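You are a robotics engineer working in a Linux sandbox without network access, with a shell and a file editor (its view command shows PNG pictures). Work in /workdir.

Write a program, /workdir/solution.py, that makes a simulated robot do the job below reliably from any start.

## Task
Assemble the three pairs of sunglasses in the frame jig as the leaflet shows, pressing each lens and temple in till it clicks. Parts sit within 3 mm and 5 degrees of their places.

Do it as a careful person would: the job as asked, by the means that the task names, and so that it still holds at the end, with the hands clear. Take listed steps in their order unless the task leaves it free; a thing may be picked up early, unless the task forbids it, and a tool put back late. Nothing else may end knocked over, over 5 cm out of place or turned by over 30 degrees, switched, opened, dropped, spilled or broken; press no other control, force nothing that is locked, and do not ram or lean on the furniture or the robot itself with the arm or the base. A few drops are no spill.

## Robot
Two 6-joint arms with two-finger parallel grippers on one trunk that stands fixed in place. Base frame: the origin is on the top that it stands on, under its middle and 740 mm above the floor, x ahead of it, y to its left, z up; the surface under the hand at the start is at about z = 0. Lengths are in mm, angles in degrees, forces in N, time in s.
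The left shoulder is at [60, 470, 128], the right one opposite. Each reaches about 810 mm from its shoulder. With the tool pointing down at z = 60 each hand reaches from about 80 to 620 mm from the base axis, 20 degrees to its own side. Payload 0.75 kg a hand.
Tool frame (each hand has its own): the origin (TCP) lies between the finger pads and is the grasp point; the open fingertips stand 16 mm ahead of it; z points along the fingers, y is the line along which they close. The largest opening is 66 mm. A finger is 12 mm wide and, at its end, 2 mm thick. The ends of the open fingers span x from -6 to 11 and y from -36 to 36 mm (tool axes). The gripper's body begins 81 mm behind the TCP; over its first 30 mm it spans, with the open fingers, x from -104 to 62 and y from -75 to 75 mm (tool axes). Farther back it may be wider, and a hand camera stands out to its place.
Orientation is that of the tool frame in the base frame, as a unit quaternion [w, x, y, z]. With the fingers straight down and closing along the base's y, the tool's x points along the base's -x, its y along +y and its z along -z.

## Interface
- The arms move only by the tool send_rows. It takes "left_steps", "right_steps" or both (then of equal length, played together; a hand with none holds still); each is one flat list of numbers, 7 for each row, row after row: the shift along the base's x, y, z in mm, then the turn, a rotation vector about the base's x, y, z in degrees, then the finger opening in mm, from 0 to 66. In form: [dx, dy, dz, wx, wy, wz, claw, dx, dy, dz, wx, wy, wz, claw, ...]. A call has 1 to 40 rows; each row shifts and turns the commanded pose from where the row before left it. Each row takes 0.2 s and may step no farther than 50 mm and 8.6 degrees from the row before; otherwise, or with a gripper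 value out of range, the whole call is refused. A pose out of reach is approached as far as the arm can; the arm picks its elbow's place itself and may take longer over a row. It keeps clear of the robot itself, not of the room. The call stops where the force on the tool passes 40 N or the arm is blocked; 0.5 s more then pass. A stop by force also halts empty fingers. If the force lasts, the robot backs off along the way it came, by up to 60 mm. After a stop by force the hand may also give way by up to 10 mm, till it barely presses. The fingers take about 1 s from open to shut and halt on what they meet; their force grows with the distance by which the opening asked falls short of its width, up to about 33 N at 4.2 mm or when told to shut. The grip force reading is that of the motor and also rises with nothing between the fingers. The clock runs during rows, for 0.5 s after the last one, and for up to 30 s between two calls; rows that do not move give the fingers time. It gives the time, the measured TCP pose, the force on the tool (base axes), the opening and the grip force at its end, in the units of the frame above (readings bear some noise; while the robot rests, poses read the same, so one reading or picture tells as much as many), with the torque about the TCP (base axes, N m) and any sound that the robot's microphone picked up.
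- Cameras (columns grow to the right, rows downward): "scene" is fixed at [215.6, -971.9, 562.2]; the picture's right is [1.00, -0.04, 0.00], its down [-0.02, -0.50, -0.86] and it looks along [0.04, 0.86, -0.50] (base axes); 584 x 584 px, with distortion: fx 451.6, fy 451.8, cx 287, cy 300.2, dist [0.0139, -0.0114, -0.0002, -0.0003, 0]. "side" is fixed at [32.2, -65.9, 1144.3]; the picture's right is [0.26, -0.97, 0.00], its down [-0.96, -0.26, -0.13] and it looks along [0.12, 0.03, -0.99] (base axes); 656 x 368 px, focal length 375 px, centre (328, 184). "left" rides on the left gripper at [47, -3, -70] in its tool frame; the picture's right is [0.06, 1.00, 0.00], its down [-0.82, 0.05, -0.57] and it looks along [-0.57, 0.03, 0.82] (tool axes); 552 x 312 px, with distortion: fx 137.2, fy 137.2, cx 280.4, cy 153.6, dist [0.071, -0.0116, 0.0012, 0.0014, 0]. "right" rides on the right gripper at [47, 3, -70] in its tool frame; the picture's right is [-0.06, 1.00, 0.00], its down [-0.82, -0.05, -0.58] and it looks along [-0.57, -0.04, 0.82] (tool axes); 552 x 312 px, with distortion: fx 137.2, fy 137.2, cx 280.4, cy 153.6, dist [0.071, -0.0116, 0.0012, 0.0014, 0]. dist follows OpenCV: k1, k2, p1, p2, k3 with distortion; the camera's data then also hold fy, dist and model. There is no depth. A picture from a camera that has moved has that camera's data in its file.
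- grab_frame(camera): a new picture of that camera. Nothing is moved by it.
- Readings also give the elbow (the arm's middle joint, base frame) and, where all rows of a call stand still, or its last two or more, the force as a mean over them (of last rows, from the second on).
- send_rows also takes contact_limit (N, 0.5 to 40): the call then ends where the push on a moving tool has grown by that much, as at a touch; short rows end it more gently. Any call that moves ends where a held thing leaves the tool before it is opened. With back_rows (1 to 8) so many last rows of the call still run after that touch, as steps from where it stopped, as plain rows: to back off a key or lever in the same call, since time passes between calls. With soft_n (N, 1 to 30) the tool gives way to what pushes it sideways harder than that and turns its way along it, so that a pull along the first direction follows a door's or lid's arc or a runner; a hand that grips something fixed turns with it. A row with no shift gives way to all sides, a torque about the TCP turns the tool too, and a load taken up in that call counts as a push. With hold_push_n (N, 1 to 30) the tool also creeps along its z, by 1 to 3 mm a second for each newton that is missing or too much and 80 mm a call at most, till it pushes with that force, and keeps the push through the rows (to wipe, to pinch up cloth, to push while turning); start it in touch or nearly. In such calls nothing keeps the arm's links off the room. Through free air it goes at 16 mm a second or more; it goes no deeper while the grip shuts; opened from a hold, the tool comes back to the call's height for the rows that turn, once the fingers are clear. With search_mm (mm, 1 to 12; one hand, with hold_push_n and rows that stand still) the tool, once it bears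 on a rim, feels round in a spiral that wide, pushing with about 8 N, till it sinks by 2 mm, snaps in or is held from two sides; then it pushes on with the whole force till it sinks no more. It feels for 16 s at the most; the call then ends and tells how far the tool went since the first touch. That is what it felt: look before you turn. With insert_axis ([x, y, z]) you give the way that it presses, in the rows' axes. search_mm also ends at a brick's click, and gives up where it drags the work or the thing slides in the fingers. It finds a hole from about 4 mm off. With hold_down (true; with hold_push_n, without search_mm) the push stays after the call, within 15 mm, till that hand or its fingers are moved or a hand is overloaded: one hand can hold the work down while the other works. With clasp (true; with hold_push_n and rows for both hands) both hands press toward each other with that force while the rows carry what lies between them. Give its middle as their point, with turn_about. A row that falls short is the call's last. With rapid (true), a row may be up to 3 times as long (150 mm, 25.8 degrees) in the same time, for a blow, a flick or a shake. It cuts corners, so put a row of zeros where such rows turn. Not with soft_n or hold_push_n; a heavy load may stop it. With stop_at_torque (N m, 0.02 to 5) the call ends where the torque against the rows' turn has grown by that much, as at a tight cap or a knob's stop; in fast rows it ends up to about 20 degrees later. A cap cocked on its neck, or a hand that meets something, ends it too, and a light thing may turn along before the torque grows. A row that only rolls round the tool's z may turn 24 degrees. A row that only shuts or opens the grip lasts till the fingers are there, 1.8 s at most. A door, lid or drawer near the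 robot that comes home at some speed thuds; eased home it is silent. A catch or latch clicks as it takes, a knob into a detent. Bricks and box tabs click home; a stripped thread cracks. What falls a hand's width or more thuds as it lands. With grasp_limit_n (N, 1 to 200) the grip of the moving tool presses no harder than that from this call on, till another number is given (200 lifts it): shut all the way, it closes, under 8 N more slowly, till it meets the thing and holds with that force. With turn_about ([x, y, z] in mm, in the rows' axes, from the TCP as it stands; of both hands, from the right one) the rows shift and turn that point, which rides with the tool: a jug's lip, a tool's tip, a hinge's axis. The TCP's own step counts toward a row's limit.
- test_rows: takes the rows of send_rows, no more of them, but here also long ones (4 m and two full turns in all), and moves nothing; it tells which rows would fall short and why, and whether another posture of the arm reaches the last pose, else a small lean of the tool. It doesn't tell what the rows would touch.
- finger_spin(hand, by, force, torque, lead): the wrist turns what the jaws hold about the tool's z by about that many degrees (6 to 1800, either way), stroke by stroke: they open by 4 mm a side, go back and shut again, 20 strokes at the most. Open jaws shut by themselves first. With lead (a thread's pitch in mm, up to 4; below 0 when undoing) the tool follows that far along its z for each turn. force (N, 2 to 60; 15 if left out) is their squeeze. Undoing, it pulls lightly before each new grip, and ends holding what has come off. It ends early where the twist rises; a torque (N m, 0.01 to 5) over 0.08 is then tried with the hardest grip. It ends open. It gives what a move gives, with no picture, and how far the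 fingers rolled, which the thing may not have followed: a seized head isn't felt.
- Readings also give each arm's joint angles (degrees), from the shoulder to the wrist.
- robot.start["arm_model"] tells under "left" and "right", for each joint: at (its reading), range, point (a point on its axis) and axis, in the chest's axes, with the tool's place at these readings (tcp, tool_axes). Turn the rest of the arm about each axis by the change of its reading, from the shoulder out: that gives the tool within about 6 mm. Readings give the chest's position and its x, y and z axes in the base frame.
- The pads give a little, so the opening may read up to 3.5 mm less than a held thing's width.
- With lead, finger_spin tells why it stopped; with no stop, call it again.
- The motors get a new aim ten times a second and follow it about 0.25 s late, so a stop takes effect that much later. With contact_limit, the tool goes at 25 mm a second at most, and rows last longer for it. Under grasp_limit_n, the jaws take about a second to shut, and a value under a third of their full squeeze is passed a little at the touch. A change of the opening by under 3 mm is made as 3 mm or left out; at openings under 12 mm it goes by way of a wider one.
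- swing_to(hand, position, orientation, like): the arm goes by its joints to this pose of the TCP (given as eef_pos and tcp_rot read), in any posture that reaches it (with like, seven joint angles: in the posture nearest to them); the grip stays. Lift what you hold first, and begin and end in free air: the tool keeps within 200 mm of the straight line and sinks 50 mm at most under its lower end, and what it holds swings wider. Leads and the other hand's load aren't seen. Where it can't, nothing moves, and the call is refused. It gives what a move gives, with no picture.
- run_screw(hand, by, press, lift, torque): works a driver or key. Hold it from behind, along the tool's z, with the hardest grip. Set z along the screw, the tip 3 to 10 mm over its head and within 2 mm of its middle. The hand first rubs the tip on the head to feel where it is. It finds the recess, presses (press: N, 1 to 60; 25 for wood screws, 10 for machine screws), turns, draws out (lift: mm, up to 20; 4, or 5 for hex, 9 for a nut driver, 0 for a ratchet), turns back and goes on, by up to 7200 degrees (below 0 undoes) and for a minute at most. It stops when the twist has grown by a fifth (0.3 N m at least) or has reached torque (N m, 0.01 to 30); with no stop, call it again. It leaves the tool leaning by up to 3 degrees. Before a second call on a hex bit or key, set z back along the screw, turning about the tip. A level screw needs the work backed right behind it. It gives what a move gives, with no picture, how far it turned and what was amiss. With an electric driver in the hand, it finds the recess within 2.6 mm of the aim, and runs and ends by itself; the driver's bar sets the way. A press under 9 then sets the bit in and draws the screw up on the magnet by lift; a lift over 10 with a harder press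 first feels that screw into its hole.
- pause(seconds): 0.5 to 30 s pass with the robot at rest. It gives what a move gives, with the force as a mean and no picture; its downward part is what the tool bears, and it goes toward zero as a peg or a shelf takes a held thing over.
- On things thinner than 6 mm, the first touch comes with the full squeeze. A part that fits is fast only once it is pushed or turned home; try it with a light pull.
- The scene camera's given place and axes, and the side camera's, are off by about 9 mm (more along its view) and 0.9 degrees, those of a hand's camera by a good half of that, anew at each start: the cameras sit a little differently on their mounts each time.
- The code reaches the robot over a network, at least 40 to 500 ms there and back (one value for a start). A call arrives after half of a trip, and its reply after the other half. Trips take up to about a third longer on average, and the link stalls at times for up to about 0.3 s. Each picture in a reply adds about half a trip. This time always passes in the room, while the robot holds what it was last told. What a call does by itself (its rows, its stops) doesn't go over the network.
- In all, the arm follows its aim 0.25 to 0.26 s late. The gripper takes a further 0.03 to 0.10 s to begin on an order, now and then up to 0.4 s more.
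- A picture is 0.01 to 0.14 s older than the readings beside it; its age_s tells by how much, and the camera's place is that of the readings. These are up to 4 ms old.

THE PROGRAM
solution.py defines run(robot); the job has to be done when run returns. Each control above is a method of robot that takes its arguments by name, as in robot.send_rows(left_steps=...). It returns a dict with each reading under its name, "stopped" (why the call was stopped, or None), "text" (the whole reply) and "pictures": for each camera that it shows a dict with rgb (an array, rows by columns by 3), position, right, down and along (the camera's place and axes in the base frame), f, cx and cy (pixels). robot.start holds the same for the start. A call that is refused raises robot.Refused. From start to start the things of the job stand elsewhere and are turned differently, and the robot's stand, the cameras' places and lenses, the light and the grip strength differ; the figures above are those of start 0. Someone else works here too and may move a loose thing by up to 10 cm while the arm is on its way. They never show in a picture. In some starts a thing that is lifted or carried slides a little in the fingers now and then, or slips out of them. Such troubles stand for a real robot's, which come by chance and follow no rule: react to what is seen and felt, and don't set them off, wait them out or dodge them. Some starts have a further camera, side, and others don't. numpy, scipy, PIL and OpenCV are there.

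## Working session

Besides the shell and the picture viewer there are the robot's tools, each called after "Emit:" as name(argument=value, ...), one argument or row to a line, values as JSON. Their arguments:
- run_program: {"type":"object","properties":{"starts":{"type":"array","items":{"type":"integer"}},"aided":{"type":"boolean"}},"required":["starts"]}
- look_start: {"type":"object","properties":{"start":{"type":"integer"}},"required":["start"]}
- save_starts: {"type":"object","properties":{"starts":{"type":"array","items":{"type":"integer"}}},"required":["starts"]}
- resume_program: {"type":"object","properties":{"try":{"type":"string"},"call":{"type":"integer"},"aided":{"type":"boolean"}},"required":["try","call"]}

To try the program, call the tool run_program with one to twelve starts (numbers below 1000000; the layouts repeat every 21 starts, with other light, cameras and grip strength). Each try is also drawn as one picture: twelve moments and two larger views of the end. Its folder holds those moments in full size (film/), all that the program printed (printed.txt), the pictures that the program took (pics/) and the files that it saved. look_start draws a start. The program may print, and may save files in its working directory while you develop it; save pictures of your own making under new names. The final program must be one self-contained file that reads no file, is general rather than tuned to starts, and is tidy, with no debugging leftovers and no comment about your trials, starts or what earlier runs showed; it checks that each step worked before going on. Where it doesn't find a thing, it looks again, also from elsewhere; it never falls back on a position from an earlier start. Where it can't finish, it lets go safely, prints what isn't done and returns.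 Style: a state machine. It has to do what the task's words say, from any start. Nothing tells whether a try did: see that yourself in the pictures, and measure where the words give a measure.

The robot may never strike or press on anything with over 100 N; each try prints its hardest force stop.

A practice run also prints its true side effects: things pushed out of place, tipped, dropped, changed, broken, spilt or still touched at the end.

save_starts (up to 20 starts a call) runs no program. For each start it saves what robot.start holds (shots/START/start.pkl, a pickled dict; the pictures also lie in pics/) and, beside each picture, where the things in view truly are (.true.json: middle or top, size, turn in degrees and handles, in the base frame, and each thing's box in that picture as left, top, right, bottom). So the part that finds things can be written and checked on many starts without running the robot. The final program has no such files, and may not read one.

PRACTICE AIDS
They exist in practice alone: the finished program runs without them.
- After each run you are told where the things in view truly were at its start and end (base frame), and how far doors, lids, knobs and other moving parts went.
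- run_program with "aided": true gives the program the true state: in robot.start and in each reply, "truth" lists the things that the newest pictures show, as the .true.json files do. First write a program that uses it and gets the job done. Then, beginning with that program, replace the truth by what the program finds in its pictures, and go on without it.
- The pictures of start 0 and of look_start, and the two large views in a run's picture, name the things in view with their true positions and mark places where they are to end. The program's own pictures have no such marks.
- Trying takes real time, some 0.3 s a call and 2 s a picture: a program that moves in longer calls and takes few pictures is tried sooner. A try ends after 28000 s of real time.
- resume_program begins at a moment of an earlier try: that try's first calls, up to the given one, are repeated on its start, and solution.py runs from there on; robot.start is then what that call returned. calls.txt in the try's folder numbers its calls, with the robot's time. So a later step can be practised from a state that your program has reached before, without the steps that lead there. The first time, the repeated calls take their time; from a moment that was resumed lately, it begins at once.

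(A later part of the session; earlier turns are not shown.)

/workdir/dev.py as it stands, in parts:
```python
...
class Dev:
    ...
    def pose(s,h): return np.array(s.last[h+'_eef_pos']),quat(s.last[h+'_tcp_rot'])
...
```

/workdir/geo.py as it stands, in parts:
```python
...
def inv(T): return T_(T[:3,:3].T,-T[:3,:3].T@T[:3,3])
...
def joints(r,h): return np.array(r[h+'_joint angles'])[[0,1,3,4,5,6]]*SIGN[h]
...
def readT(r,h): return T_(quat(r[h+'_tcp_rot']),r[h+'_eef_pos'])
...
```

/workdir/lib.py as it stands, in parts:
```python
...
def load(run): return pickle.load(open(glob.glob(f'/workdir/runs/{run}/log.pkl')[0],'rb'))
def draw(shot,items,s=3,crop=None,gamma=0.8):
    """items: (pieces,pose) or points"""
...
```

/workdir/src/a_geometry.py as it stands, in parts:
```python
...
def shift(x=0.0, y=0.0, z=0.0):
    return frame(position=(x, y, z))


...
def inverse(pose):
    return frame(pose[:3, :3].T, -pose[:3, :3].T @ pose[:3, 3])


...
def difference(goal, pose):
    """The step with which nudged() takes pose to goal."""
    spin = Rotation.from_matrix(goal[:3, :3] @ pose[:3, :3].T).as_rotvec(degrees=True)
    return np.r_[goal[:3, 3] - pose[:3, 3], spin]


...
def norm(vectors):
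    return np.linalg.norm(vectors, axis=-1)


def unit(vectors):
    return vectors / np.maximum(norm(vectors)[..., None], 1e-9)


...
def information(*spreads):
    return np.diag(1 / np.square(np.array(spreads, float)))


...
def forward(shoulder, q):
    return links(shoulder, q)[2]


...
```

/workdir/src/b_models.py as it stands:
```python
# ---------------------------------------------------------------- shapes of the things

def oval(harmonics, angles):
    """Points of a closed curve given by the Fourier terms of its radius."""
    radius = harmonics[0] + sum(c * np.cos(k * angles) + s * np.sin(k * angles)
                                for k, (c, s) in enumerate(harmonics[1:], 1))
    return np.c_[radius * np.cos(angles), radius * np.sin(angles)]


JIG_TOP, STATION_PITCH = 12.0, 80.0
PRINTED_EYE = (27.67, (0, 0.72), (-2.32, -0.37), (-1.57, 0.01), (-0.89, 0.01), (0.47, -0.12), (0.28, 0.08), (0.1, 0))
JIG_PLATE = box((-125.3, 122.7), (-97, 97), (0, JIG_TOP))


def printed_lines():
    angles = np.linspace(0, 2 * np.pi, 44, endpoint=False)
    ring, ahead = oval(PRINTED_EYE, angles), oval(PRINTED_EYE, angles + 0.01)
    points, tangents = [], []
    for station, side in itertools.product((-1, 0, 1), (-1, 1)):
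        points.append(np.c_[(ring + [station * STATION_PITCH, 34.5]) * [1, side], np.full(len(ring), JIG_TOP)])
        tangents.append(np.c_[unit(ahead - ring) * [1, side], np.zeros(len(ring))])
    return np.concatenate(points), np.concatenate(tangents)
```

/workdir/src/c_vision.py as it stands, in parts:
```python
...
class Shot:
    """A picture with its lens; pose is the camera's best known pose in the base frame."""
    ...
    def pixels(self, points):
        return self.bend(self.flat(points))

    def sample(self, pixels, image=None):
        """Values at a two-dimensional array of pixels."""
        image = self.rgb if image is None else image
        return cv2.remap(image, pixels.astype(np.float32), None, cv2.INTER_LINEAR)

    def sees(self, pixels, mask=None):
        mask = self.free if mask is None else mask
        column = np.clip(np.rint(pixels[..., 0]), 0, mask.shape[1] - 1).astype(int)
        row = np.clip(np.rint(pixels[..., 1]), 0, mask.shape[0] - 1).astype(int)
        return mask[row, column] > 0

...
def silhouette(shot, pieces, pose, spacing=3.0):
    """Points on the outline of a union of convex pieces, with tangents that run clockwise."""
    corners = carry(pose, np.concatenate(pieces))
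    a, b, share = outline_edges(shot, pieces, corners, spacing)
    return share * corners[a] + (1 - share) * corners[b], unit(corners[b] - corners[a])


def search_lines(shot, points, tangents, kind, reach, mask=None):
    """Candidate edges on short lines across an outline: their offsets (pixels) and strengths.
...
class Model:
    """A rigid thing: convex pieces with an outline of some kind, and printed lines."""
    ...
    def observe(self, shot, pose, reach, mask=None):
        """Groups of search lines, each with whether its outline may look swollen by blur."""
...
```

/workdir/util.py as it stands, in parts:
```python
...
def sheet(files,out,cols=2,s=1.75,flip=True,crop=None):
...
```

View /workdir/v/a.png

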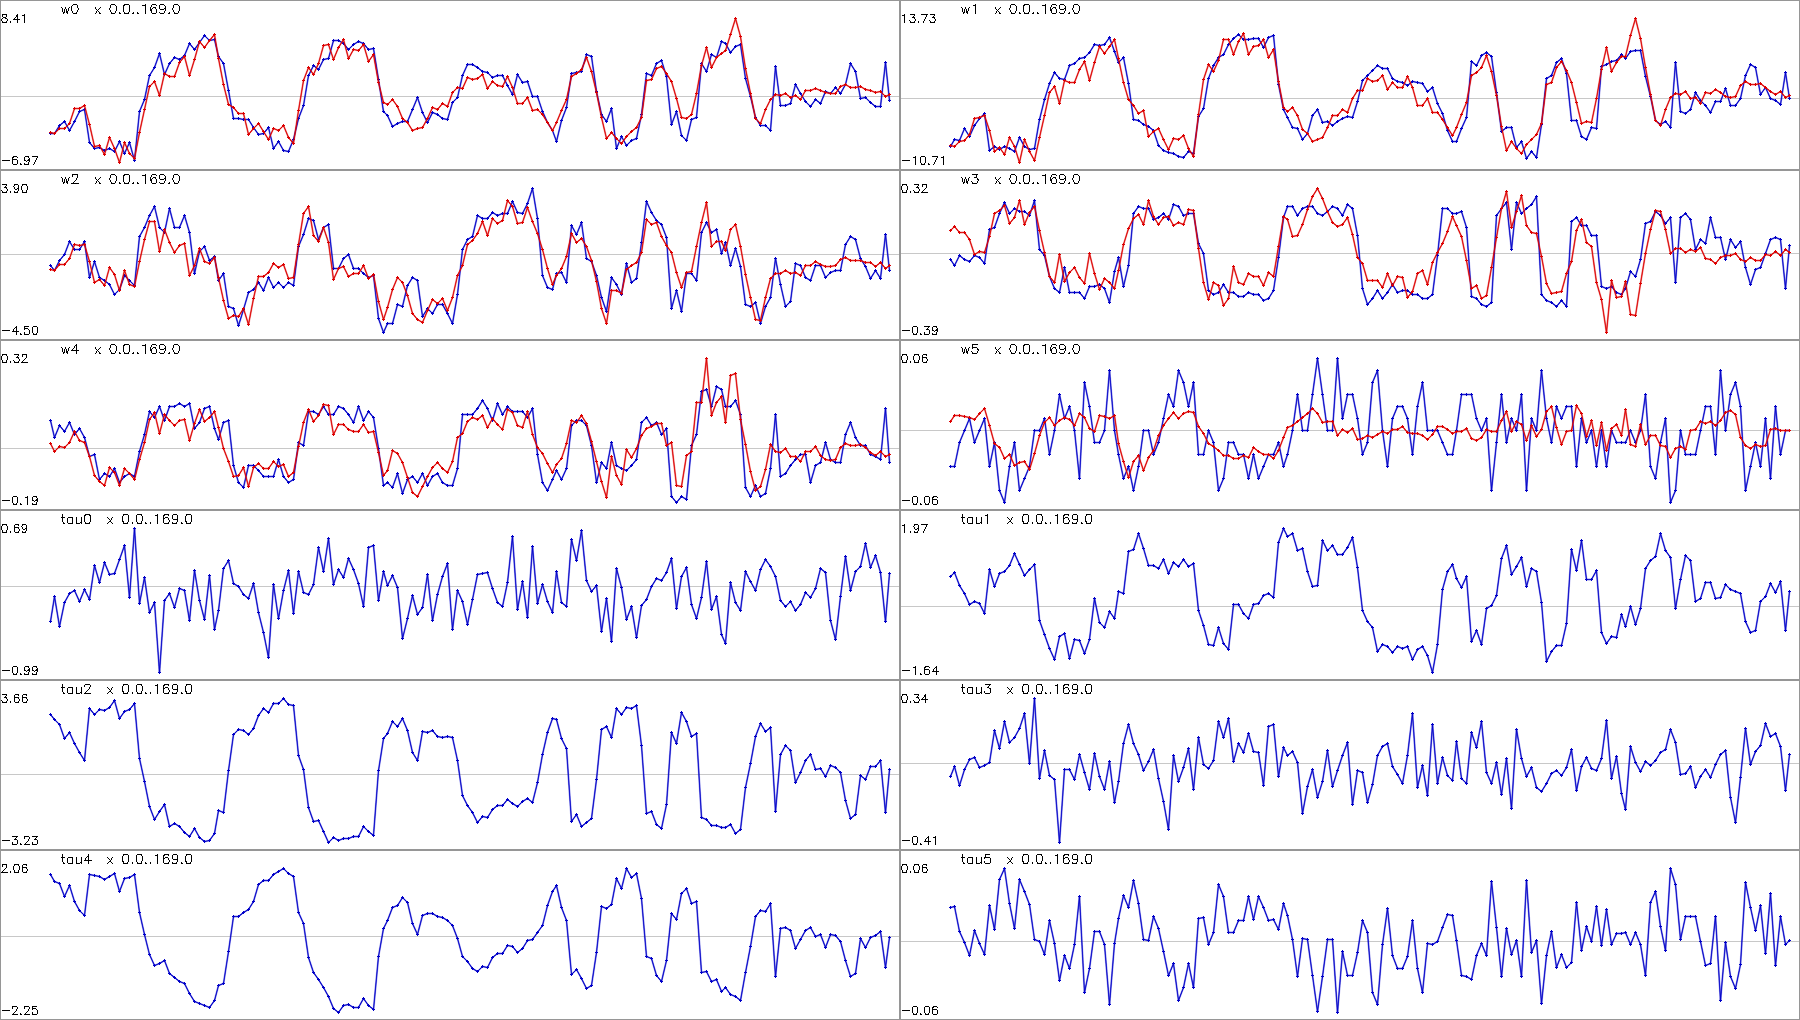

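```bash
cd /workdir; head -8 runs/006_start5/calls.txt | cut -c1-250; tail -4 runs/006_start5/calls.txt | cut -c1-250; ls runs/006_start5 runs/006_start5/film; python - <<'E'
import json,glob,numpy as np,pickle
for k in range(21):
    T={}
    for f in glob.glob(f'shots/{k}/pics/*.true.json'):
        for t in json.load(open(f))['things']: T[t['name']]=t
    print(k,' | '.join(f"{n.split()[0][:3]}{n.split()[1][0].upper()} {t['centre'][0]:.0f},{t['centre'][1]:.0f},{t['centre'][2]:.0f} y{t['yaw']:.0f} t{t['tilt']}" for n,t in sorted(T.items()) if 'plug-in' in n))
s=pickle.load(open('shots/0/start.pkl','rb')); print(s.keys()); print({k:v for k,v in s['pictures']['left'].items() if k!='rgb'})
E
```

```text
1 1.0 s send_rows
2 1.9 s send_rows
3 5.2 s send_rows
4 6.9 s send_rows
5 10.2 s send_rows
6 11.3 s pause
7 12.5 s pause
8 13.7 s pause
178 174.7 s send_rows
179 174.9 s grab_frame
180 177.3 s send_rows
181 177.4 s grab_frame
runs/006_start5:
calls.txt
film
film.png
log.pkl
pics
printed.txt
solution.py

runs/006_start5/film:
00_0s.png
01_20s.png
02_32s.png
03_48s.png
04_63s.png
05_74s.png
06_89s.png
07_100s.png
08_118s.png
09_138s.png
10_154s.png
11_178s.png
0 blaL 110,-263,4 y-69 t93 | blaR 515,-427,3 y-87 t88 | broL 589,-312,4 y-61 t93 | broR 192,-120,3 y-80 t88 | redL 267,-455,4 y-86 t93 | redR 486,-351,4 y-19 t93
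1 blaL 288,-459,4 y37 t93 | blaR 606,-361,3 y133 t88 | broL 220,-390,4 y110 t93 | broR 283,-483,2 y-93 t84 | redL 231,-100,7 y-68 t92 | redR 94,-134,3 y-56 t88
2 blaL 352,-419,3 y145 t88 | blaR 311,-377,3 y-112 t88 | broL 515,-276,4 y-60 t93 | broR 222,-85,3 y177 t88 | redL 609,-347,4 y-68 t93 | redR 164,-319,3 y-150 t88
3 blaL 156,-301,4 y64 t93 | blaR 413,-449,3 y115 t88 | broL 552,-243,4 y-117 t93 | broR 393,-455,12 y124 t97 | redL 585,-316,4 y-30 t93 | redR 552,-385,3 y179 t88
4 blaL 547,-368,4 y100 t93 | blaR 346,-448,3 y-85 t88 | broL 129,-111,4 y-60 t93 | broR 209,-317,3 y-45 t88 | redL 111,-290,4 y72 t93 | redR 192,-365,3 y150 t88
5 blaL 568,-267,4 y-78 t93 | blaR 268,-391,3 y67 t88 | broL 195,-121,4 y-38 t93 | broR 477,-401,3 y-112 t88 | redL 105,-278,4 y-89 t93 | redR 278,-445,5 y122 t91
6 blaL 170,-191,4 y175 t93 | blaR 454,-418,3 y-148 t88 | broL 282,-417,5 y9 t91 | broR 520,-269,2 y30 t85 | redL 539,-265,5 y-29 t93 | redR 205,-348,5 y64 t90
7 blaL 515,-259,4 y166 t93 | blaR 436,-417,3 y38 t88 | broL 195,-76,8 y-58 t90 | broR 541,-322,4 y177 t90 | redL 212,-417,4 y-175 t93 | redR 113,-227,3 y2 t88
8 blaL 492,-336,6 y115 t91 | blaR 494,-269,3 y-15 t88 | broL 392,-422,4 y-105 t93 | broR 366,-308,38 y53 t93 | redL 199,-368,4 y27 t93 | redR 456,-367,2 y159 t84
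9 blaL 568,-283,4 y-167 t93 | blaR 512,-176,3 y151 t88 | broL 481,-72,4 y144 t93 | broR 166,-153,3 y28 t88 | redL 257,-421,4 y-152 t93 | redR 192,-295,3 y82 t88
10 blaL 103,-279,4 y178 t93 | blaR 602,-292,3 y10 t88 | broL 403,-86,10 y101 t96 | broR 499,-410,3 y43 t88 | redL 304,-431,4 y-138 t93 | redR 319,-348,4 y-87 t93
11 blaL 426,-393,4 y-100 t93 | blaR 513,-407,4 y-129 t90 | broL 141,-112,4 y-28 t93 | broR 142,-268,3 y-58 t88 | redL 326,-456,4 y79 t93 | redR 486,-301,7 y-2 t92
12 blaL 393,-531,4 y-143 t93 | blaR 559,-460,3 y-67 t88 | broL 247,-463,4 y144 t93 | broR 530,-334,5 y-61 t89 | redL 229,-161,14 y89 t97 | redR 248,-382,8 y118 t94
13 blaL 494,22,11 y15 t91 | blaR 536,-304,3 y-149 t88 | broL 536,-380,6 y42 t93 | broR 517,-145,3 y151 t88 | redL 373,-409,4 y32 t93 | redR 309,-412,3 y42 t88
14 blaL 523,-372,4 y98 t93 | blaR 233,-359,3 y-19 t88 | broL 161,-258,4 y82 t93 | broR 149,-110,3 y64 t88 | redL 511,-216,6 y42 t93 | redR 335,-393,3 y77 t88
15 blaL 140,-217,4 y-158 t93 | blaR 383,-302,38 y9 t93 | broL 531,-286,4 y-61 t93 | broR 462,-460,3 y100 t88 | redL 203,-41,4 y-48 t93 | redR 507,-415,3 y66 t88
16 blaL 173,-347,4 y-132 t93 | blaR 165,-224,3 y149 t88 | broL 139,-132,4 y-93 t93 | broR 298,-435,3 y3 t88 | redL 555,-256,4 y-49 t93 | redR 212,-406,3 y10 t88
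17 blaL 566,-265,4 y-139 t93 | blaR 270,-449,3 y65 t88 | broL 86,-171,4 y-170 t93 | broR 210,-101,3 y-6 t88 | redL 572,-381,4 y129 t93 | redR 503,-431,3 y-86 t88
18 blaL 354,-133,4 y58 t93 | blaR 517,-310,6 y-121 t92 | broL 476,-108,4 y138 t93 | broR 286,-487,3 y25 t88 | redL 193,-249,4 y-26 t93 | redR 435,-401,3 y-48 t88
19 blaL 528,-353,3 y120 t93 | blaR 148,-326,3 y-19 t86 | broL 124,-302,6 y180 t93 | broR 213,-144,6 y-112 t83 | redL 445,-384,6 y62 t91 | redR 544,-289,3 y151 t88
20 blaL 436,-405,4 y68 t93 | blaR 247,-297,8 y134 t93 | broL 484,-70,4 y144 t93 | broR 553,-285,3 y156 t88 | redL 271,-334,4 y-31 t93 | redR 198,-208,3 y-44 t88
dict_keys(['stopped', 'text', 't', 'left_eef_pos', 'left_tcp_rot', 'left_force', 'left_ft_torque', 'left_grip_width', 'left_gripper_force', 'left_joint angles', 'left_elbow', 'right_eef_pos', 'right_tcp_rot', 'right_force', 'right_ft_torque', 'right_grip_width', 'right_gripper_force', 'right_joint angles', 'right_elbow', 'chest position', 'chest axes', 'pictures', 'arm_model'])
{'position': array([297.3,  77.5, 284.1]), 'right': array([-0.0583,  0.9982,  0.0123]), 'down': array([0.8215, 0.041 , 0.5687]), 'along': array([ 0.5671,  0.0433, -0.8225]), 'f': 137.2, 'cx': 280.4, 'cy': 153.6, 'fy': 137.2, 'dist': array([ 0.071 , -0.0116,  0.0012,  0.0014,  0.    ]), 'model': 'radial', 'age_s': 0.097}
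```

```bash
cd /workdir; cat >> src/b_models.py <<'E'


def prism(profile, ys):
    """Corners of an (x, z) profile drawn out along y."""
    return np.array([(x, y, z) for y in ys for x, z in profile], float)


FINGERTIP, SHUT_OVERLAP = 16.9, 2.1
FINGER = [
    np.r_[box((-1.44, 8.58), (-0.13, 1.82), [FINGERTIP]),
          [(-31.2, 8.29, -65.8), (13.2, 8.29, -65.8), (18.7, 23.92, -33.7), (-15.4, 23.92, -29.8), (14.6, 23.92, -65.8)]],
    prism([(17.7, -58.7), (21.2, -58.0), (23.9, -56.4), (25.4, -54.8), (26.5, -52.9), (27.1, -50.8),
           (27.4, -48.3), (26.9, -45.5), (25.4, -42.5), (16.6, -33.2)], (12, 26.51)),
    box((-0.4, 19.6), (12, 26.51), (-71.8, -54.8)),
]


def fingers(opening):
    half = (opening if opening > 0.3 else -SHUT_OVERLAP) / 2
    return [(piece + [0, half, 0]) * [1, side, 1] for side in (1, -1) for piece in FINGER]
E
cat > fing4.py <<'E'
from lib import *
from geo import readT
def find_fingers(shot,opening):
    """shot.pose = nominal camera in tool. Returns pose of fingers."""
    pieces=fingers(opening)
    points,tangents=silhouette(shot,pieces,np.eye(4),5.0)
    across=unit(np.cross(tangents,points-shot.pose[:3,3]))
    level=np.log(cv2.GaussianBlur(shot.rgb[...,1],None,1.5)+10)
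    shifts=box(*[np.arange(-12,12.1,1.5)]*3)
    moved=points+shifts[:,None]
    out,ins=shot.pixels(moved+1.2*across),shot.pixels(moved-1.2*across)
    gain=np.clip(shot.sample(out,level)-shot.sample(ins,level),-.5,.5)*(shot.sees(out)&shot.sees(ins))
    T=shift(*shifts[gain.sum(1).argmax()])
    M=Model(pieces,spacing=4)
    return T,fit(lambda T,r:M.observe(shot,T,r),T,information(5,5,5,1.5,1.5,1.5),(4,3,2,1,.7,.7))
ims=[]
for k in range(40):
    s=pickle.load(open(f'shots/{k}/start.pkl','rb'))
    for h in('left','right'):
        shot=Shot(s['pictures'][h]); shot.pose=inverse(readT(s,h))@shot.pose
        t=time.time(); T,f=find_fingers(shot,s[h+'_grip_width'])
        print(k,h[0],T[:3,3],difference(inverse(f.pose)@shot.pose,shot.pose),round(f.score,2),np.sqrt(np.diag(np.linalg.inv(f.certainty))) if k<2 else '',round(time.time()-t,2))
E
python fing4.py | head -60
```

```text
0 l [-3.  -4.5  3. ] [ 1.7   4.05 -1.02  0.21  0.33 -0.48] 0.91 [0.06 0.06 0.11 0.14 0.09 0.11] 0.53
0 r [ 6.  10.5 12. ] [ -4.53  -8.89 -11.11   0.03  -0.12   0.86] 0.32 [0.1  0.07 0.09 0.1  0.1  0.06] 0.38
1 l [ 1.5 -1.5  0. ] [-1.03  1.    0.89 -0.74 -0.52  0.48] 0.93 [0.06 0.05 0.12 0.14 0.09 0.1 ] 0.33
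1 r [-1.5  3.   7.5] [ 1.44 -2.   -7.82 -0.07 -0.28  0.12] 0.78 [0.07 0.06 0.05 0.09 0.08 0.07] 0.28
2 l [-1.5  6.   6. ] [ 2.29 -6.18 -6.22 -0.33 -0.57 -0.41] 0.84  0.4
2 r [ 1.5  1.5 -3. ] [-2.57 -0.52  4.25  0.74 -0.16  0.05] 0.93  0.43
3 l [ 4.5 -6.   0. ] [-5.11  6.    0.92 -0.55  0.24  0.23] 0.91  0.34
3 r [-3.   0.   4.5] [ 2.36 -0.71 -4.81  0.31  0.68 -0.45] 0.88  0.32
4 l [-6.  -6.   7.5] [ 4.89  5.36 -7.4  -0.62  0.39 -0.45] 0.86  0.31
4 r [ 6.   3.  -4.5] [-6.53 -2.04  5.24  0.68 -0.23  0.27] 0.93  0.33
5 l [-4.5  3.  -7.5] [ 4.6  -4.99  8.12 -0.44  0.11 -0.5 ] 0.97  0.33
5 r [-1.5  1.5 -6. ] [ 0.48 -0.9   7.02 -0.28  0.11  0.52] 0.95  0.44
6 l [-1.5  1.5  0. ] [ 0.35 -2.33  1.41 -0.64 -0.26 -0.06] 0.94  0.33
6 r [ 3.  -1.5 -3. ] [-3.04  1.05  2.86  0.07  0.34 -0.06] 0.92  0.31
7 l [0. 0. 0.] [-0.59 -0.66  0.43 -0.06  0.12 -0.57] 0.91  0.33
7 r [-3.   4.5  1.5] [ 2.55 -3.08  0.42  0.33 -0.23  0.38] 0.96  0.31
8 l [6.  4.5 0. ] [-6.8  -5.42  2.68  0.08 -0.37 -0.46] 0.92  0.34
8 r [-1.5  0.  -3. ] [ 1.57 -0.41  2.35  0.45  0.09 -0.19] 0.96  0.43
9 l [ 3.   0.  -1.5] [-3.42  0.32  3.04 -0.96 -0.14  0.42] 0.91  0.36
9 r [ 1.5 -1.5  1.5] [-2.58  1.91 -1.21  0.28 -0.   -0.31] 0.89  0.32
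10 l [-3.   0.   4.5] [ 1.4  -0.99 -2.95 -0.32  0.51 -0.24] 0.91  0.34
10 r [ 0. -6.  0.] [-0.72  5.77  1.53  0.11  0.23 -0.06] 0.95  0.3
11 l [ 1.5 -1.5  0. ] [-1.2   1.47 -0.42 -0.17 -0.08 -0.23] 0.89  0.36
11 r [-1.5  3.  10.5] [  1.36  -2.99 -10.81   0.3   -0.25  -0.42] 0.61  0.45
12 l [3. 6. 0.] [-3.39 -6.7   2.05  0.28 -0.49 -0.3 ] 0.89  0.31
12 r [ 1.5 -6.   0. ] [-1.87  5.4   0.98  0.13 -0.46 -0.03] 0.91  0.3
13 l [-6.   1.5  7.5] [ 5.14 -1.79 -8.09 -0.36 -0.24 -0.19] 0.78  0.29
13 r [ 4.5  9.  -6. ] [-3.6  -8.54  5.58 -0.12 -0.76  0.  ] 0.92  0.27
14 l [  3.  -10.5  -1.5] [-4.58  9.62  3.17 -0.45  0.18  0.  ] 0.9  0.29
14 r [0. 0. 6.] [-0.15  0.16 -5.58 -0.21 -0.39  0.53] 0.84  0.41
15 l [  7.5  -1.5 -12. ] [-7.89  1.31 14.17  0.09 -0.31 -0.52] 0.99  0.33
15 r [-4.5  0.   0. ] [ 3.6   0.57  2.11  0.4  -0.03  0.28] 0.94  0.36
16 l [-1.5  1.5  0. ] [ 0.59 -1.22  0.92 -0.64  0.12  0.25] 0.94  0.34
16 r [  3.   -1.5 -10.5] [-3.55  1.06 14.13  0.48 -0.01 -0.17] 0.98  0.31
17 l [ 1.5  0.  -4.5] [-2.1   0.36  4.78 -0.04  0.15 -0.2 ] 0.93  0.33
17 r [-12.    4.5  12. ] [ 12.32  -1.65 -13.26   0.46  -0.56   1.12] 0.82  0.4
18 l [-3.   1.5 10.5] [ 3.2  -0.94 -9.32  0.15 -0.29  0.19] 0.72  0.33
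18 r [-4.5 -1.5  6. ] [ 4.06  3.16 -3.89  0.69 -0.71  0.18] 0.92  0.31
19 l [ 1.5  4.5 -1.5] [-1.76 -4.04  2.61  0.19 -0.36 -0.24] 0.91  0.31
19 r [ 4.5 -3.  -9. ] [-4.83  2.84  9.65 -0.36 -0.39  0.05] 0.96  0.32
20 l [-1.5 -1.5 -1.5] [ 1.17  0.88  2.91 -0.35 -0.28 -0.34] 0.94  0.3
20 r [-1.5 -6.  -3. ] [ 1.42  4.45  2.63 -0.11 -0.17 -0.76] 0.96  0.4
21 l [-3.  -1.5  7.5] [ 2.5   0.89 -6.52  0.   -0.1   0.14] 0.84  0.32
21 r [  7.5   1.5 -12. ] [-8.56  0.04 11.74  0.62  0.65  0.31] 0.95  0.31
22 l [-3.   1.5 -1.5] [ 2.57 -1.73  3.38  0.18 -0.37  0.04] 0.97  0.33
22 r [-6.   4.5  4.5] [ 5.2  -5.09 -4.04  0.05 -0.64 -0.28] 0.92  0.31
23 l [ 3.   3.  -1.5] [-3.96 -2.3   3.91 -0.31 -0.17  0.26] 0.9  0.31
23 r [ 0. -3. -6.] [-0.41  2.37  5.41 -0.46  0.12  0.15] 0.94  0.33
24 l [ 1.5 -3.   1.5] [-1.69  2.63 -0.36 -0.8  -0.2  -0.22] 0.91  0.53
24 r [ 0.  10.5 10.5] [  1.46  -9.77 -11.74  -0.03  -0.81   0.05] 0.34  0.27
25 l [-3.   1.5  1.5] [ 2.22 -1.69  0.66 -0.57  0.05 -0.24] 0.96  0.3
25 r [-3.  -3.  -1.5] [2.08 3.67 3.31 0.2  0.41 0.15] 0.96  0.33
26 l [-6.  -1.5  6. ] [ 5.12  1.89 -5.13 -0.34 -0.02  0.05] 0.9  0.33
26 r [-4.5 -9.  12. ] [  3.19   8.79 -13.43  -0.57   0.73   1.16] 0.23  0.3
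27 l [-7.5 -1.5  7.5] [ 7.22  0.83 -5.49 -0.76 -0.94 -0.11] 0.89  0.37
27 r [0.  7.5 0. ] [ 0.62 -7.27  0.22  0.48 -0.11  0.33] 0.93  0.34
28 l [-10.5   0.    6. ] [11.14 -1.37 -5.39 -0.6  -0.3   0.03] 0.91  0.3
28 r [3. 3. 0.] [-2.88 -1.42  1.21  0.58 -0.15  0.4 ] 0.86  0.32
29 l [3.  4.5 0. ] [-3.17 -4.77  2.16 -0.39 -0.36 -0.47] 0.9  0.33
29 r [ 0.  -9.  10.5] [  1.31  10.05 -11.52   0.51  -0.26   0.64] 0.32  0.31
```

```bash
cd /workdir; python - <<'E'
s=open('fing4.py').read()
s=s[:s.index('ims=[]')]+'''ims=[]
for k,h in ((0,'right'),(26,'right'),(29,'right'),(11,'right'),(17,'right'),(15,'left')):
    s=pickle.load(open(f'shots/{k}/start.pkl','rb'))
    shot=Shot(s['pictures'][h]); shot.pose=inverse(readT(s,h))@shot.pose
    T,f=find_fingers(shot,s[h+'_grip_width']); ims.append(draw(shot,[(fingers(66),f.pose)],2,gamma=.6))
sheet(ims,'v/a.png',2,.8,False)
'''
exec(s)
E
```

```text
(no output)
```

View /workdir/v/a.png

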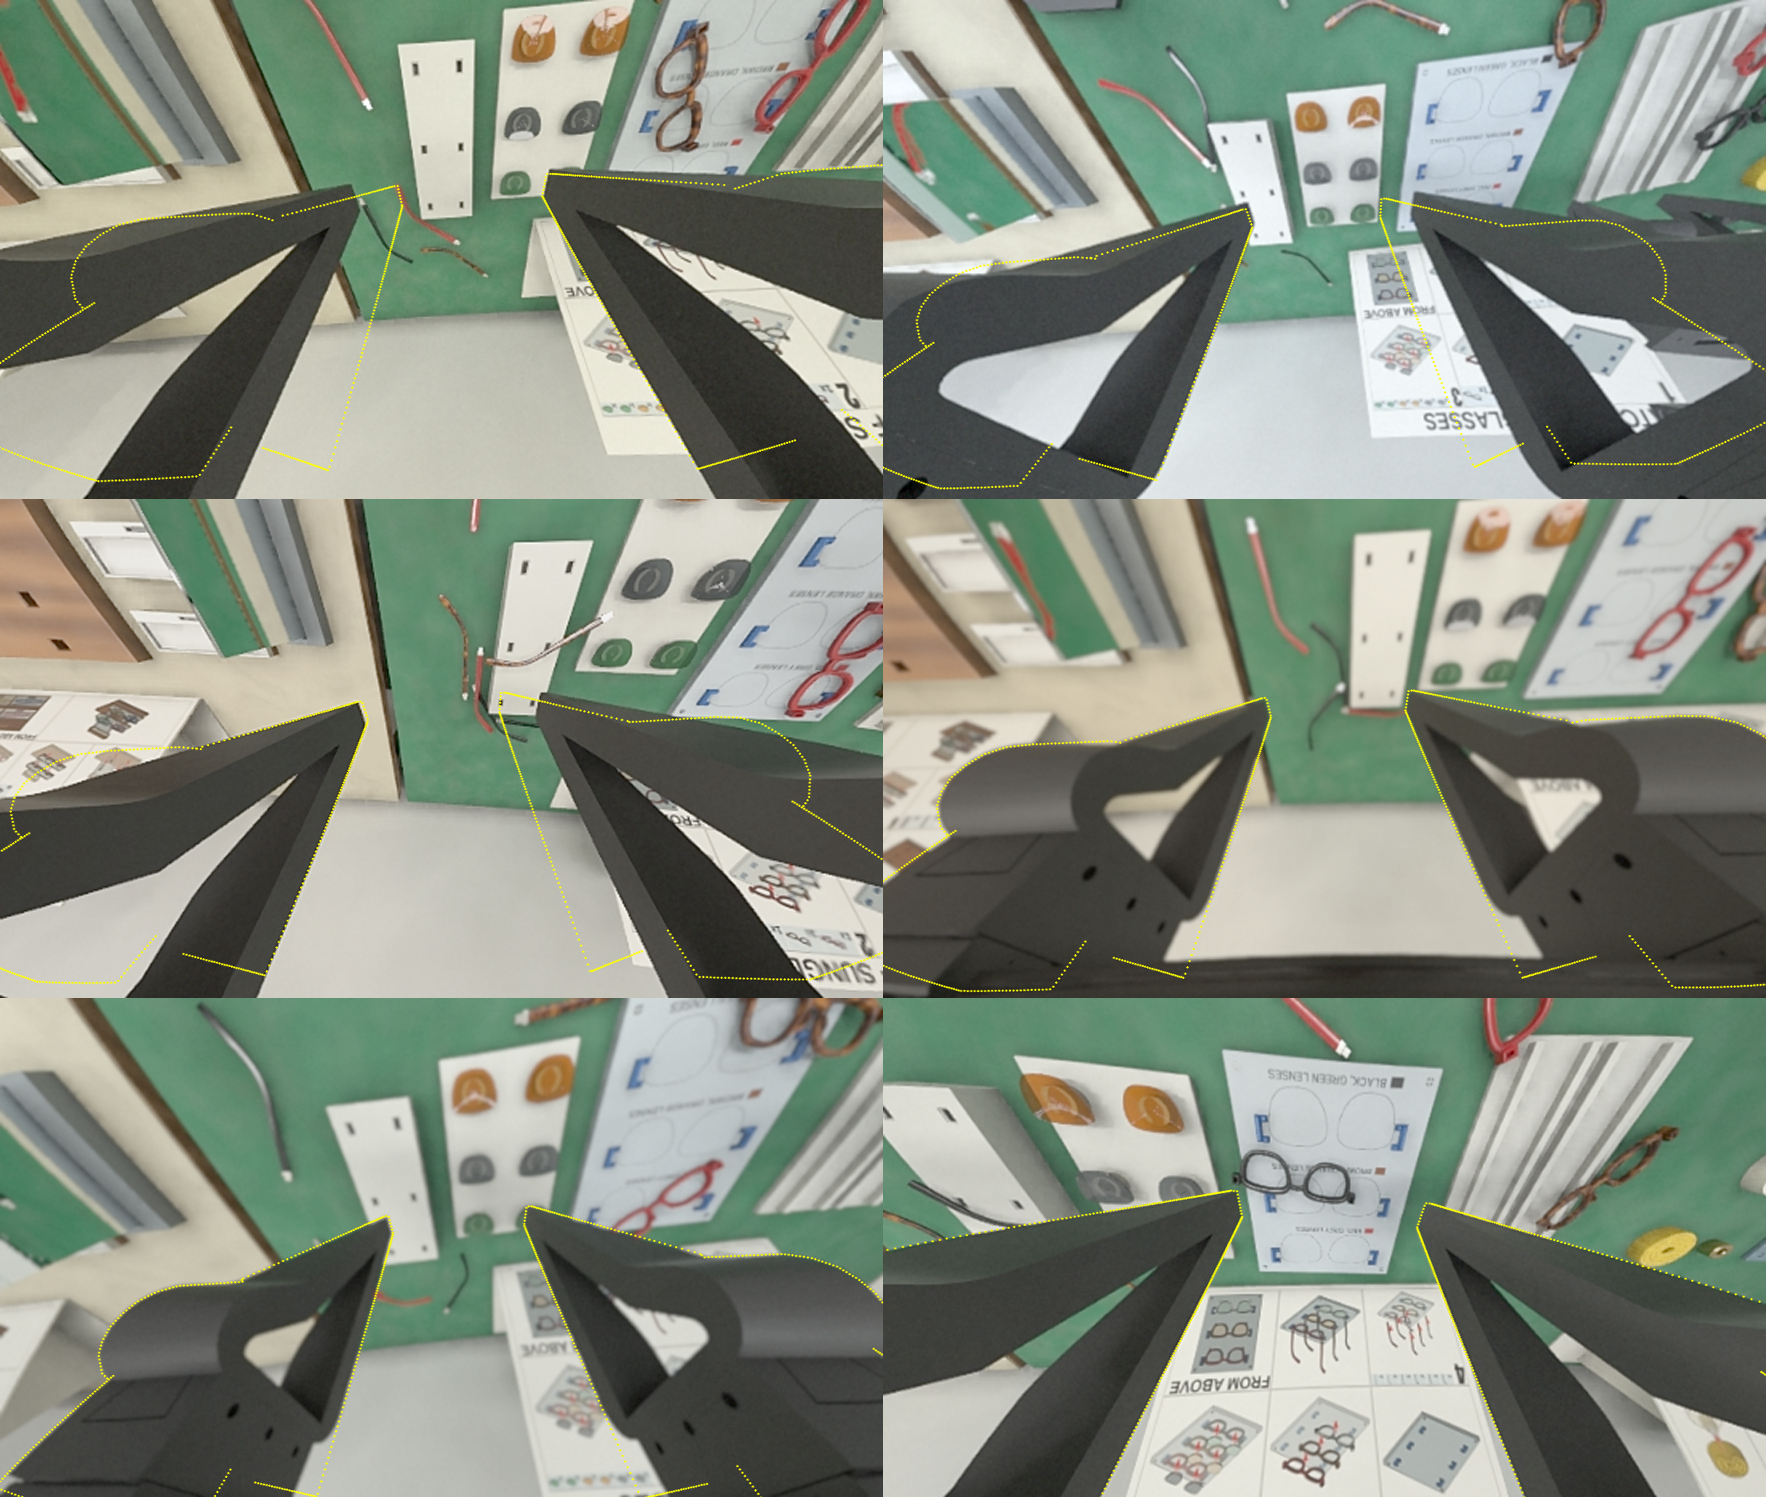

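```bash
cd /workdir; cat > fing4.py <<'E'
from lib import *
from geo import readT
def find_fingers(shot,opening):
    pieces=fingers(opening)
    points,tangents=silhouette(shot,pieces,np.eye(4),2.5)
    near=(points[:,2]>-12)|((points[:,0]<-2)&(points[:,2]>-25))
    points,tangents=points[near],tangents[near]
    across=unit(np.cross(tangents,points-shot.pose[:3,3]))
    level=np.log(cv2.GaussianBlur(shot.rgb[...,1],None,1.2)+10)
    side=np.arange(-16,16.1,1.6)
    shifts=box(side,side,np.arange(-30,30.1,2.0))@shot.pose[:3,:3].T
    moved=points+shifts[:,None]
    gain=shot.sample(shot.pixels(moved+1.3*across),level)-shot.sample(shot.pixels(moved-1.3*across),level)
    T=shift(*shifts[np.clip(gain,-.4,.4).sum(1).argmax()])
    M=Model(pieces,spacing=4)
    def observe(T,r):
        p,t=silhouette(shot,pieces,T,4.0); k=p[:,2]-T[2,3]>-53
        return [(*search_lines(shot,p[k],t[k],'dark',r),1.0)]
    return T,fit(observe,T,information(5,5,5,1,1,1),(5,4,3,2,1,.7,.7))
if __name__=='__main__':
  out=[]
  for k in range(40):
    s=pickle.load(open(f'shots/{k}/start.pkl','rb'))
    for h in('left','right'):
        shot=Shot(s['pictures'][h]); shot.pose=inverse(readT(s,h))@shot.pose
        t=time.time(); T,f=find_fingers(shot,s[h+'_grip_width'])
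        d=difference(inverse(f.pose)@shot.pose,shot.pose)
        if f.score<.9 or norm(d[:3])>13: print(k,h[0],T[:3,3],d,round(f.score,2),round(time.time()-t,2))
        shot.pose=inverse(f.pose)@shot.pose; out.append((shot,s[h+'_grip_width'],f.score,d))
  D=np.array([o[3] for o in out]); print(D.mean(0),D.std(0))
  pickle.dump(out,open('fing80.pkl','wb'))
  out.sort(key=lambda o:o[2])
  sheet([draw(o[0],[(fingers(66),np.eye(4))],2,gamma=.6) for o in out[:6]],'v/a.png',2,.8,False)
E
python fing4.py
```

```text
0 r [ 14.08   0.85 -14.53] [-14.56  -0.1   11.97  -0.13   0.17   0.66] 0.95 0.27
15 l [  7.75  -2.09 -14.03] [-7.9   1.33 14.18  0.1  -0.3  -0.52] 0.99 0.32
16 r [  4.04  -1.35 -16.78] [-3.56  1.07 14.17  0.48 -0.   -0.16] 0.98 0.3
17 r [-11.91   4.09  13.82] [ 12.14  -1.34 -13.33   0.59  -0.36   1.19] 0.96 0.46
21 r [  7.87   0.48 -14.02] [-8.56  0.03 11.76  0.61  0.64  0.31] 0.95 0.27
24 r [  8.9    2.14 -15.67] [-8.34 -1.38 12.79  0.11 -0.55  0.06] 0.94 0.28
26 r [ 3.6   0.22 -2.36] [-5.27  0.22  4.31  0.    0.09  0.27] 0.89 0.27
28 r [ 3.51  1.81 -2.35] [-2.93 -1.43  1.26  0.57 -0.12  0.39] 0.89 0.28
[-0.32 -0.19  1.32 -0.04 -0.07 -0.05] [4.5  3.31 5.71 0.43 0.35 0.35]
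```

View /workdir/v/a.png

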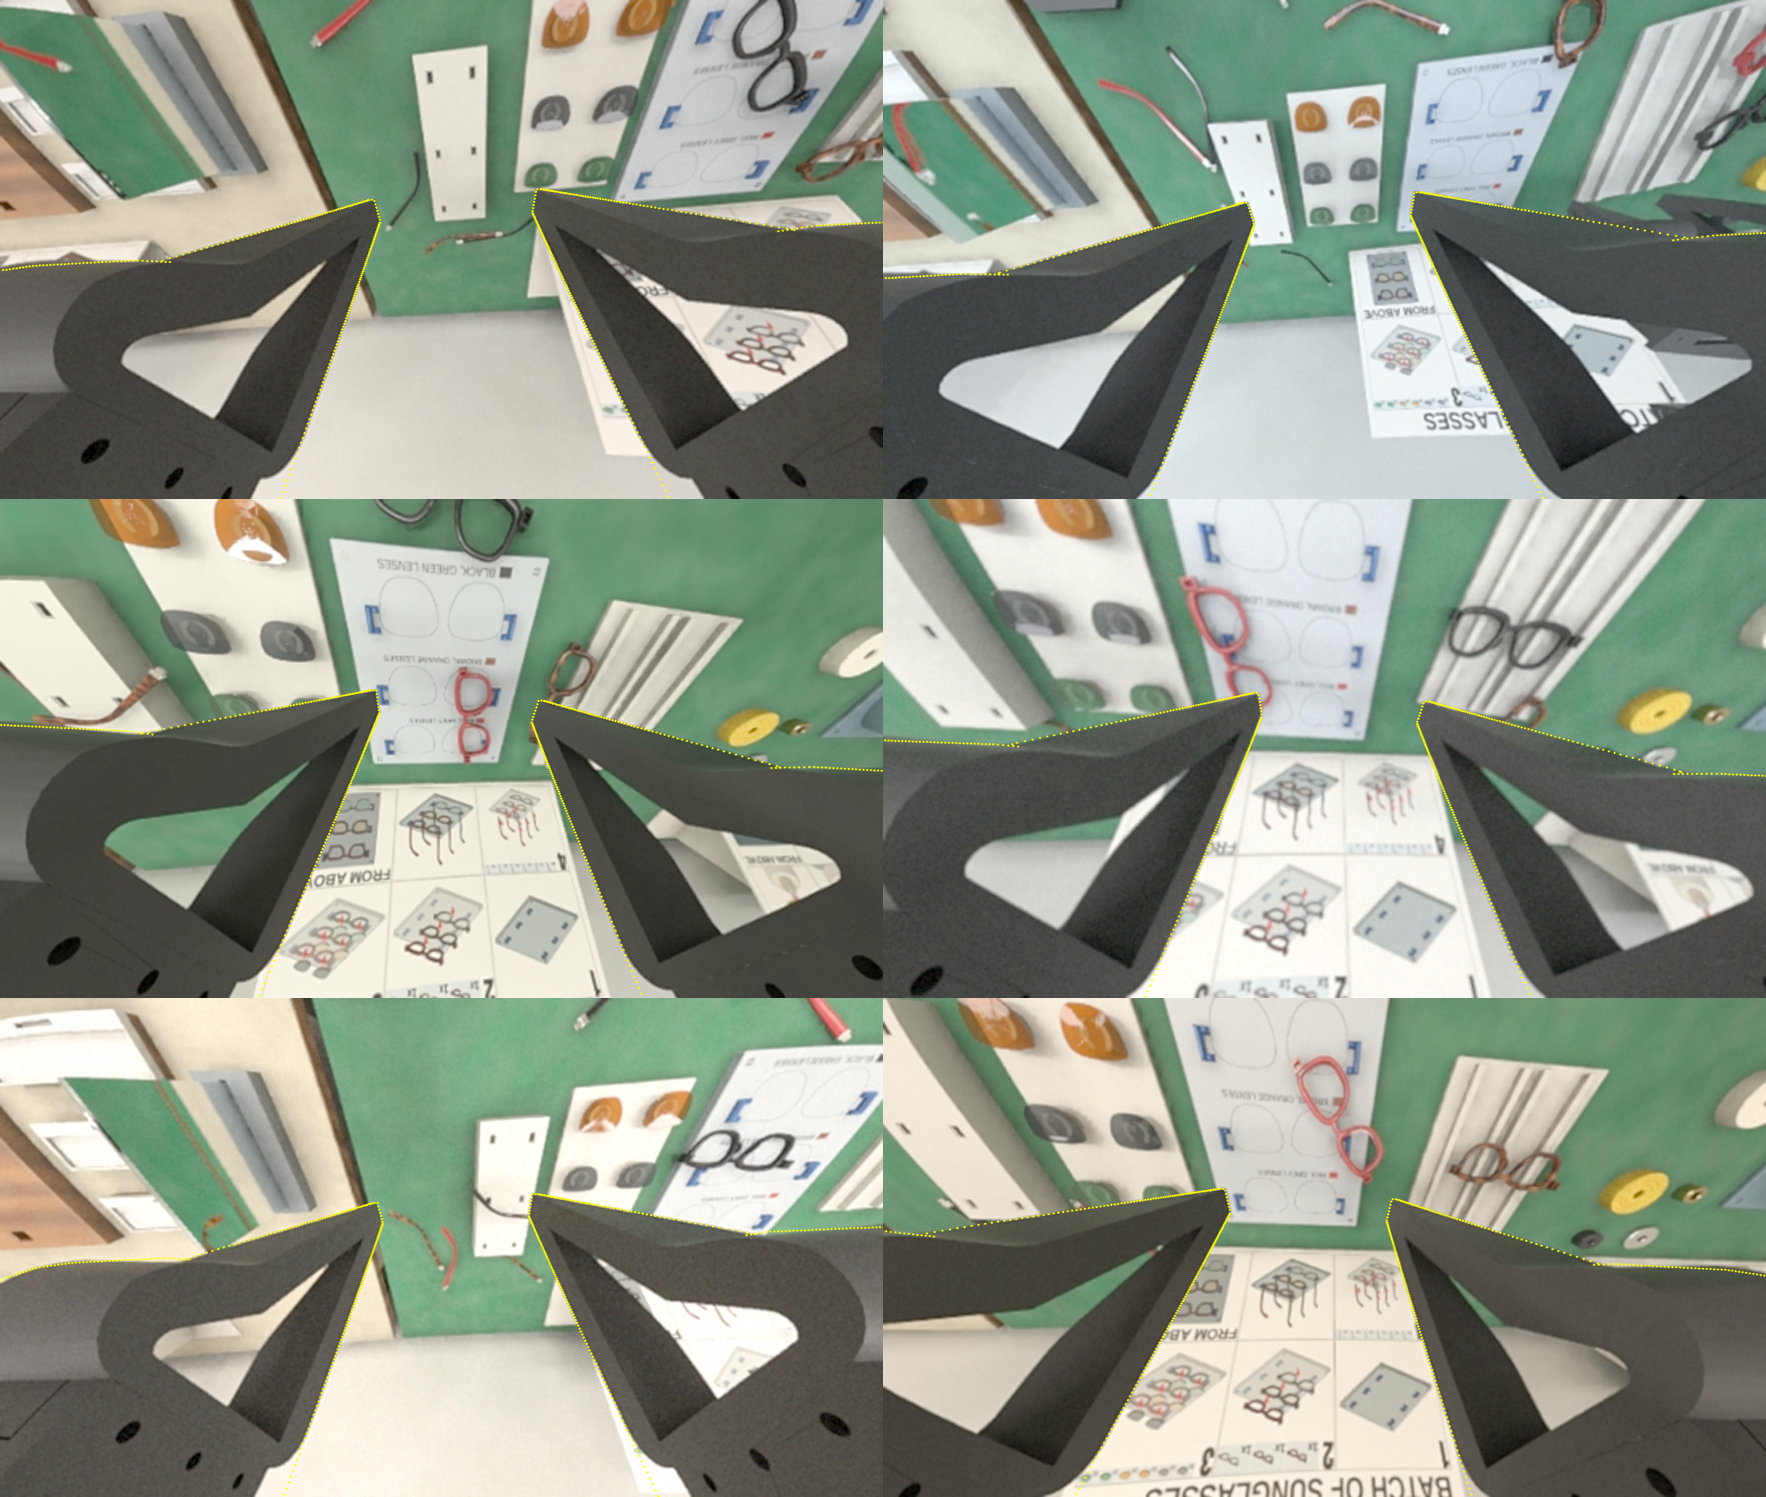

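```bash
cd /workdir; python - <<'E'
from lib import *
from geo import readT,joints
s=pickle.load(open('shots/7/start.pkl','rb')); print(s['arm_model']['left'] if len(str(s['arm_model']['left']))<2500 else str(s['arm_model']['left'])[:2500])
E_=[]
for k in range(40):
    s=pickle.load(open(f'shots/{k}/start.pkl','rb'))
    E_.append(np.r_[s['chest position'],np.ravel([difference(forward([60,y,128],joints(s,h)),readT(s,h))[:3] for h,y in(('left',470),('right',-470))]),s['left_eef_pos'],s['right_eef_pos']])
E_=np.array(E_); print(E_.min(0),E_.max(0),sep='\n')
E
```

```text
{'at': [63.2, 35.35, 0.0, 40.21, 0.04, 105.19, 63.02], 'range': [[-175.0, 175.0], [-104.0, 70.0], [0.0, 0.0], [2.0, 178.0], [-175.0, 175.0], [-105.0, 126.0], [-175.0, 175.0]], 'point': [[60.0, 470.0, -48.0], [60.0, 470.0, 0.0], [60.0, 470.0, 0.0], [160.2, 271.7, 210.3], [247.5, 98.8, 260.2], [291.1, 12.4, 285.1], [290.5, 13.6, 180.4]], 'axis': [[0.0, 0.0, -1.0], [0.8926, 0.4509, 0.0], [0.0, 0.0, 0.0], [0.8926, 0.4509, 0.0], [-0.4366, 0.8644, -0.2494], [0.8927, 0.4507, -0.0007], [0.0065, -0.0113, 0.9999]], 'slides': [False, False, False, False, False, False, False], 'tcp': [289.9, 14.7, 85.4], 'tool_axes': [[-1.0, 0.0026, 0.0058], [0.0026, 0.9999, 0.0113], [-0.0057, 0.0113, -0.9999]]}
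[  -0.3    -0.2   127.7    -0.31   -0.7    -0.89   -0.08   -0.16   -0.53  283.4    -8.1   203.8   252.1  -493.9   215.2 ]
[   0.3     0.2   128.2     0.73    0.51    0.43    0.73    0.67    0.5   396.7   471.    282.    411.8  -129.    342.2 ]
```

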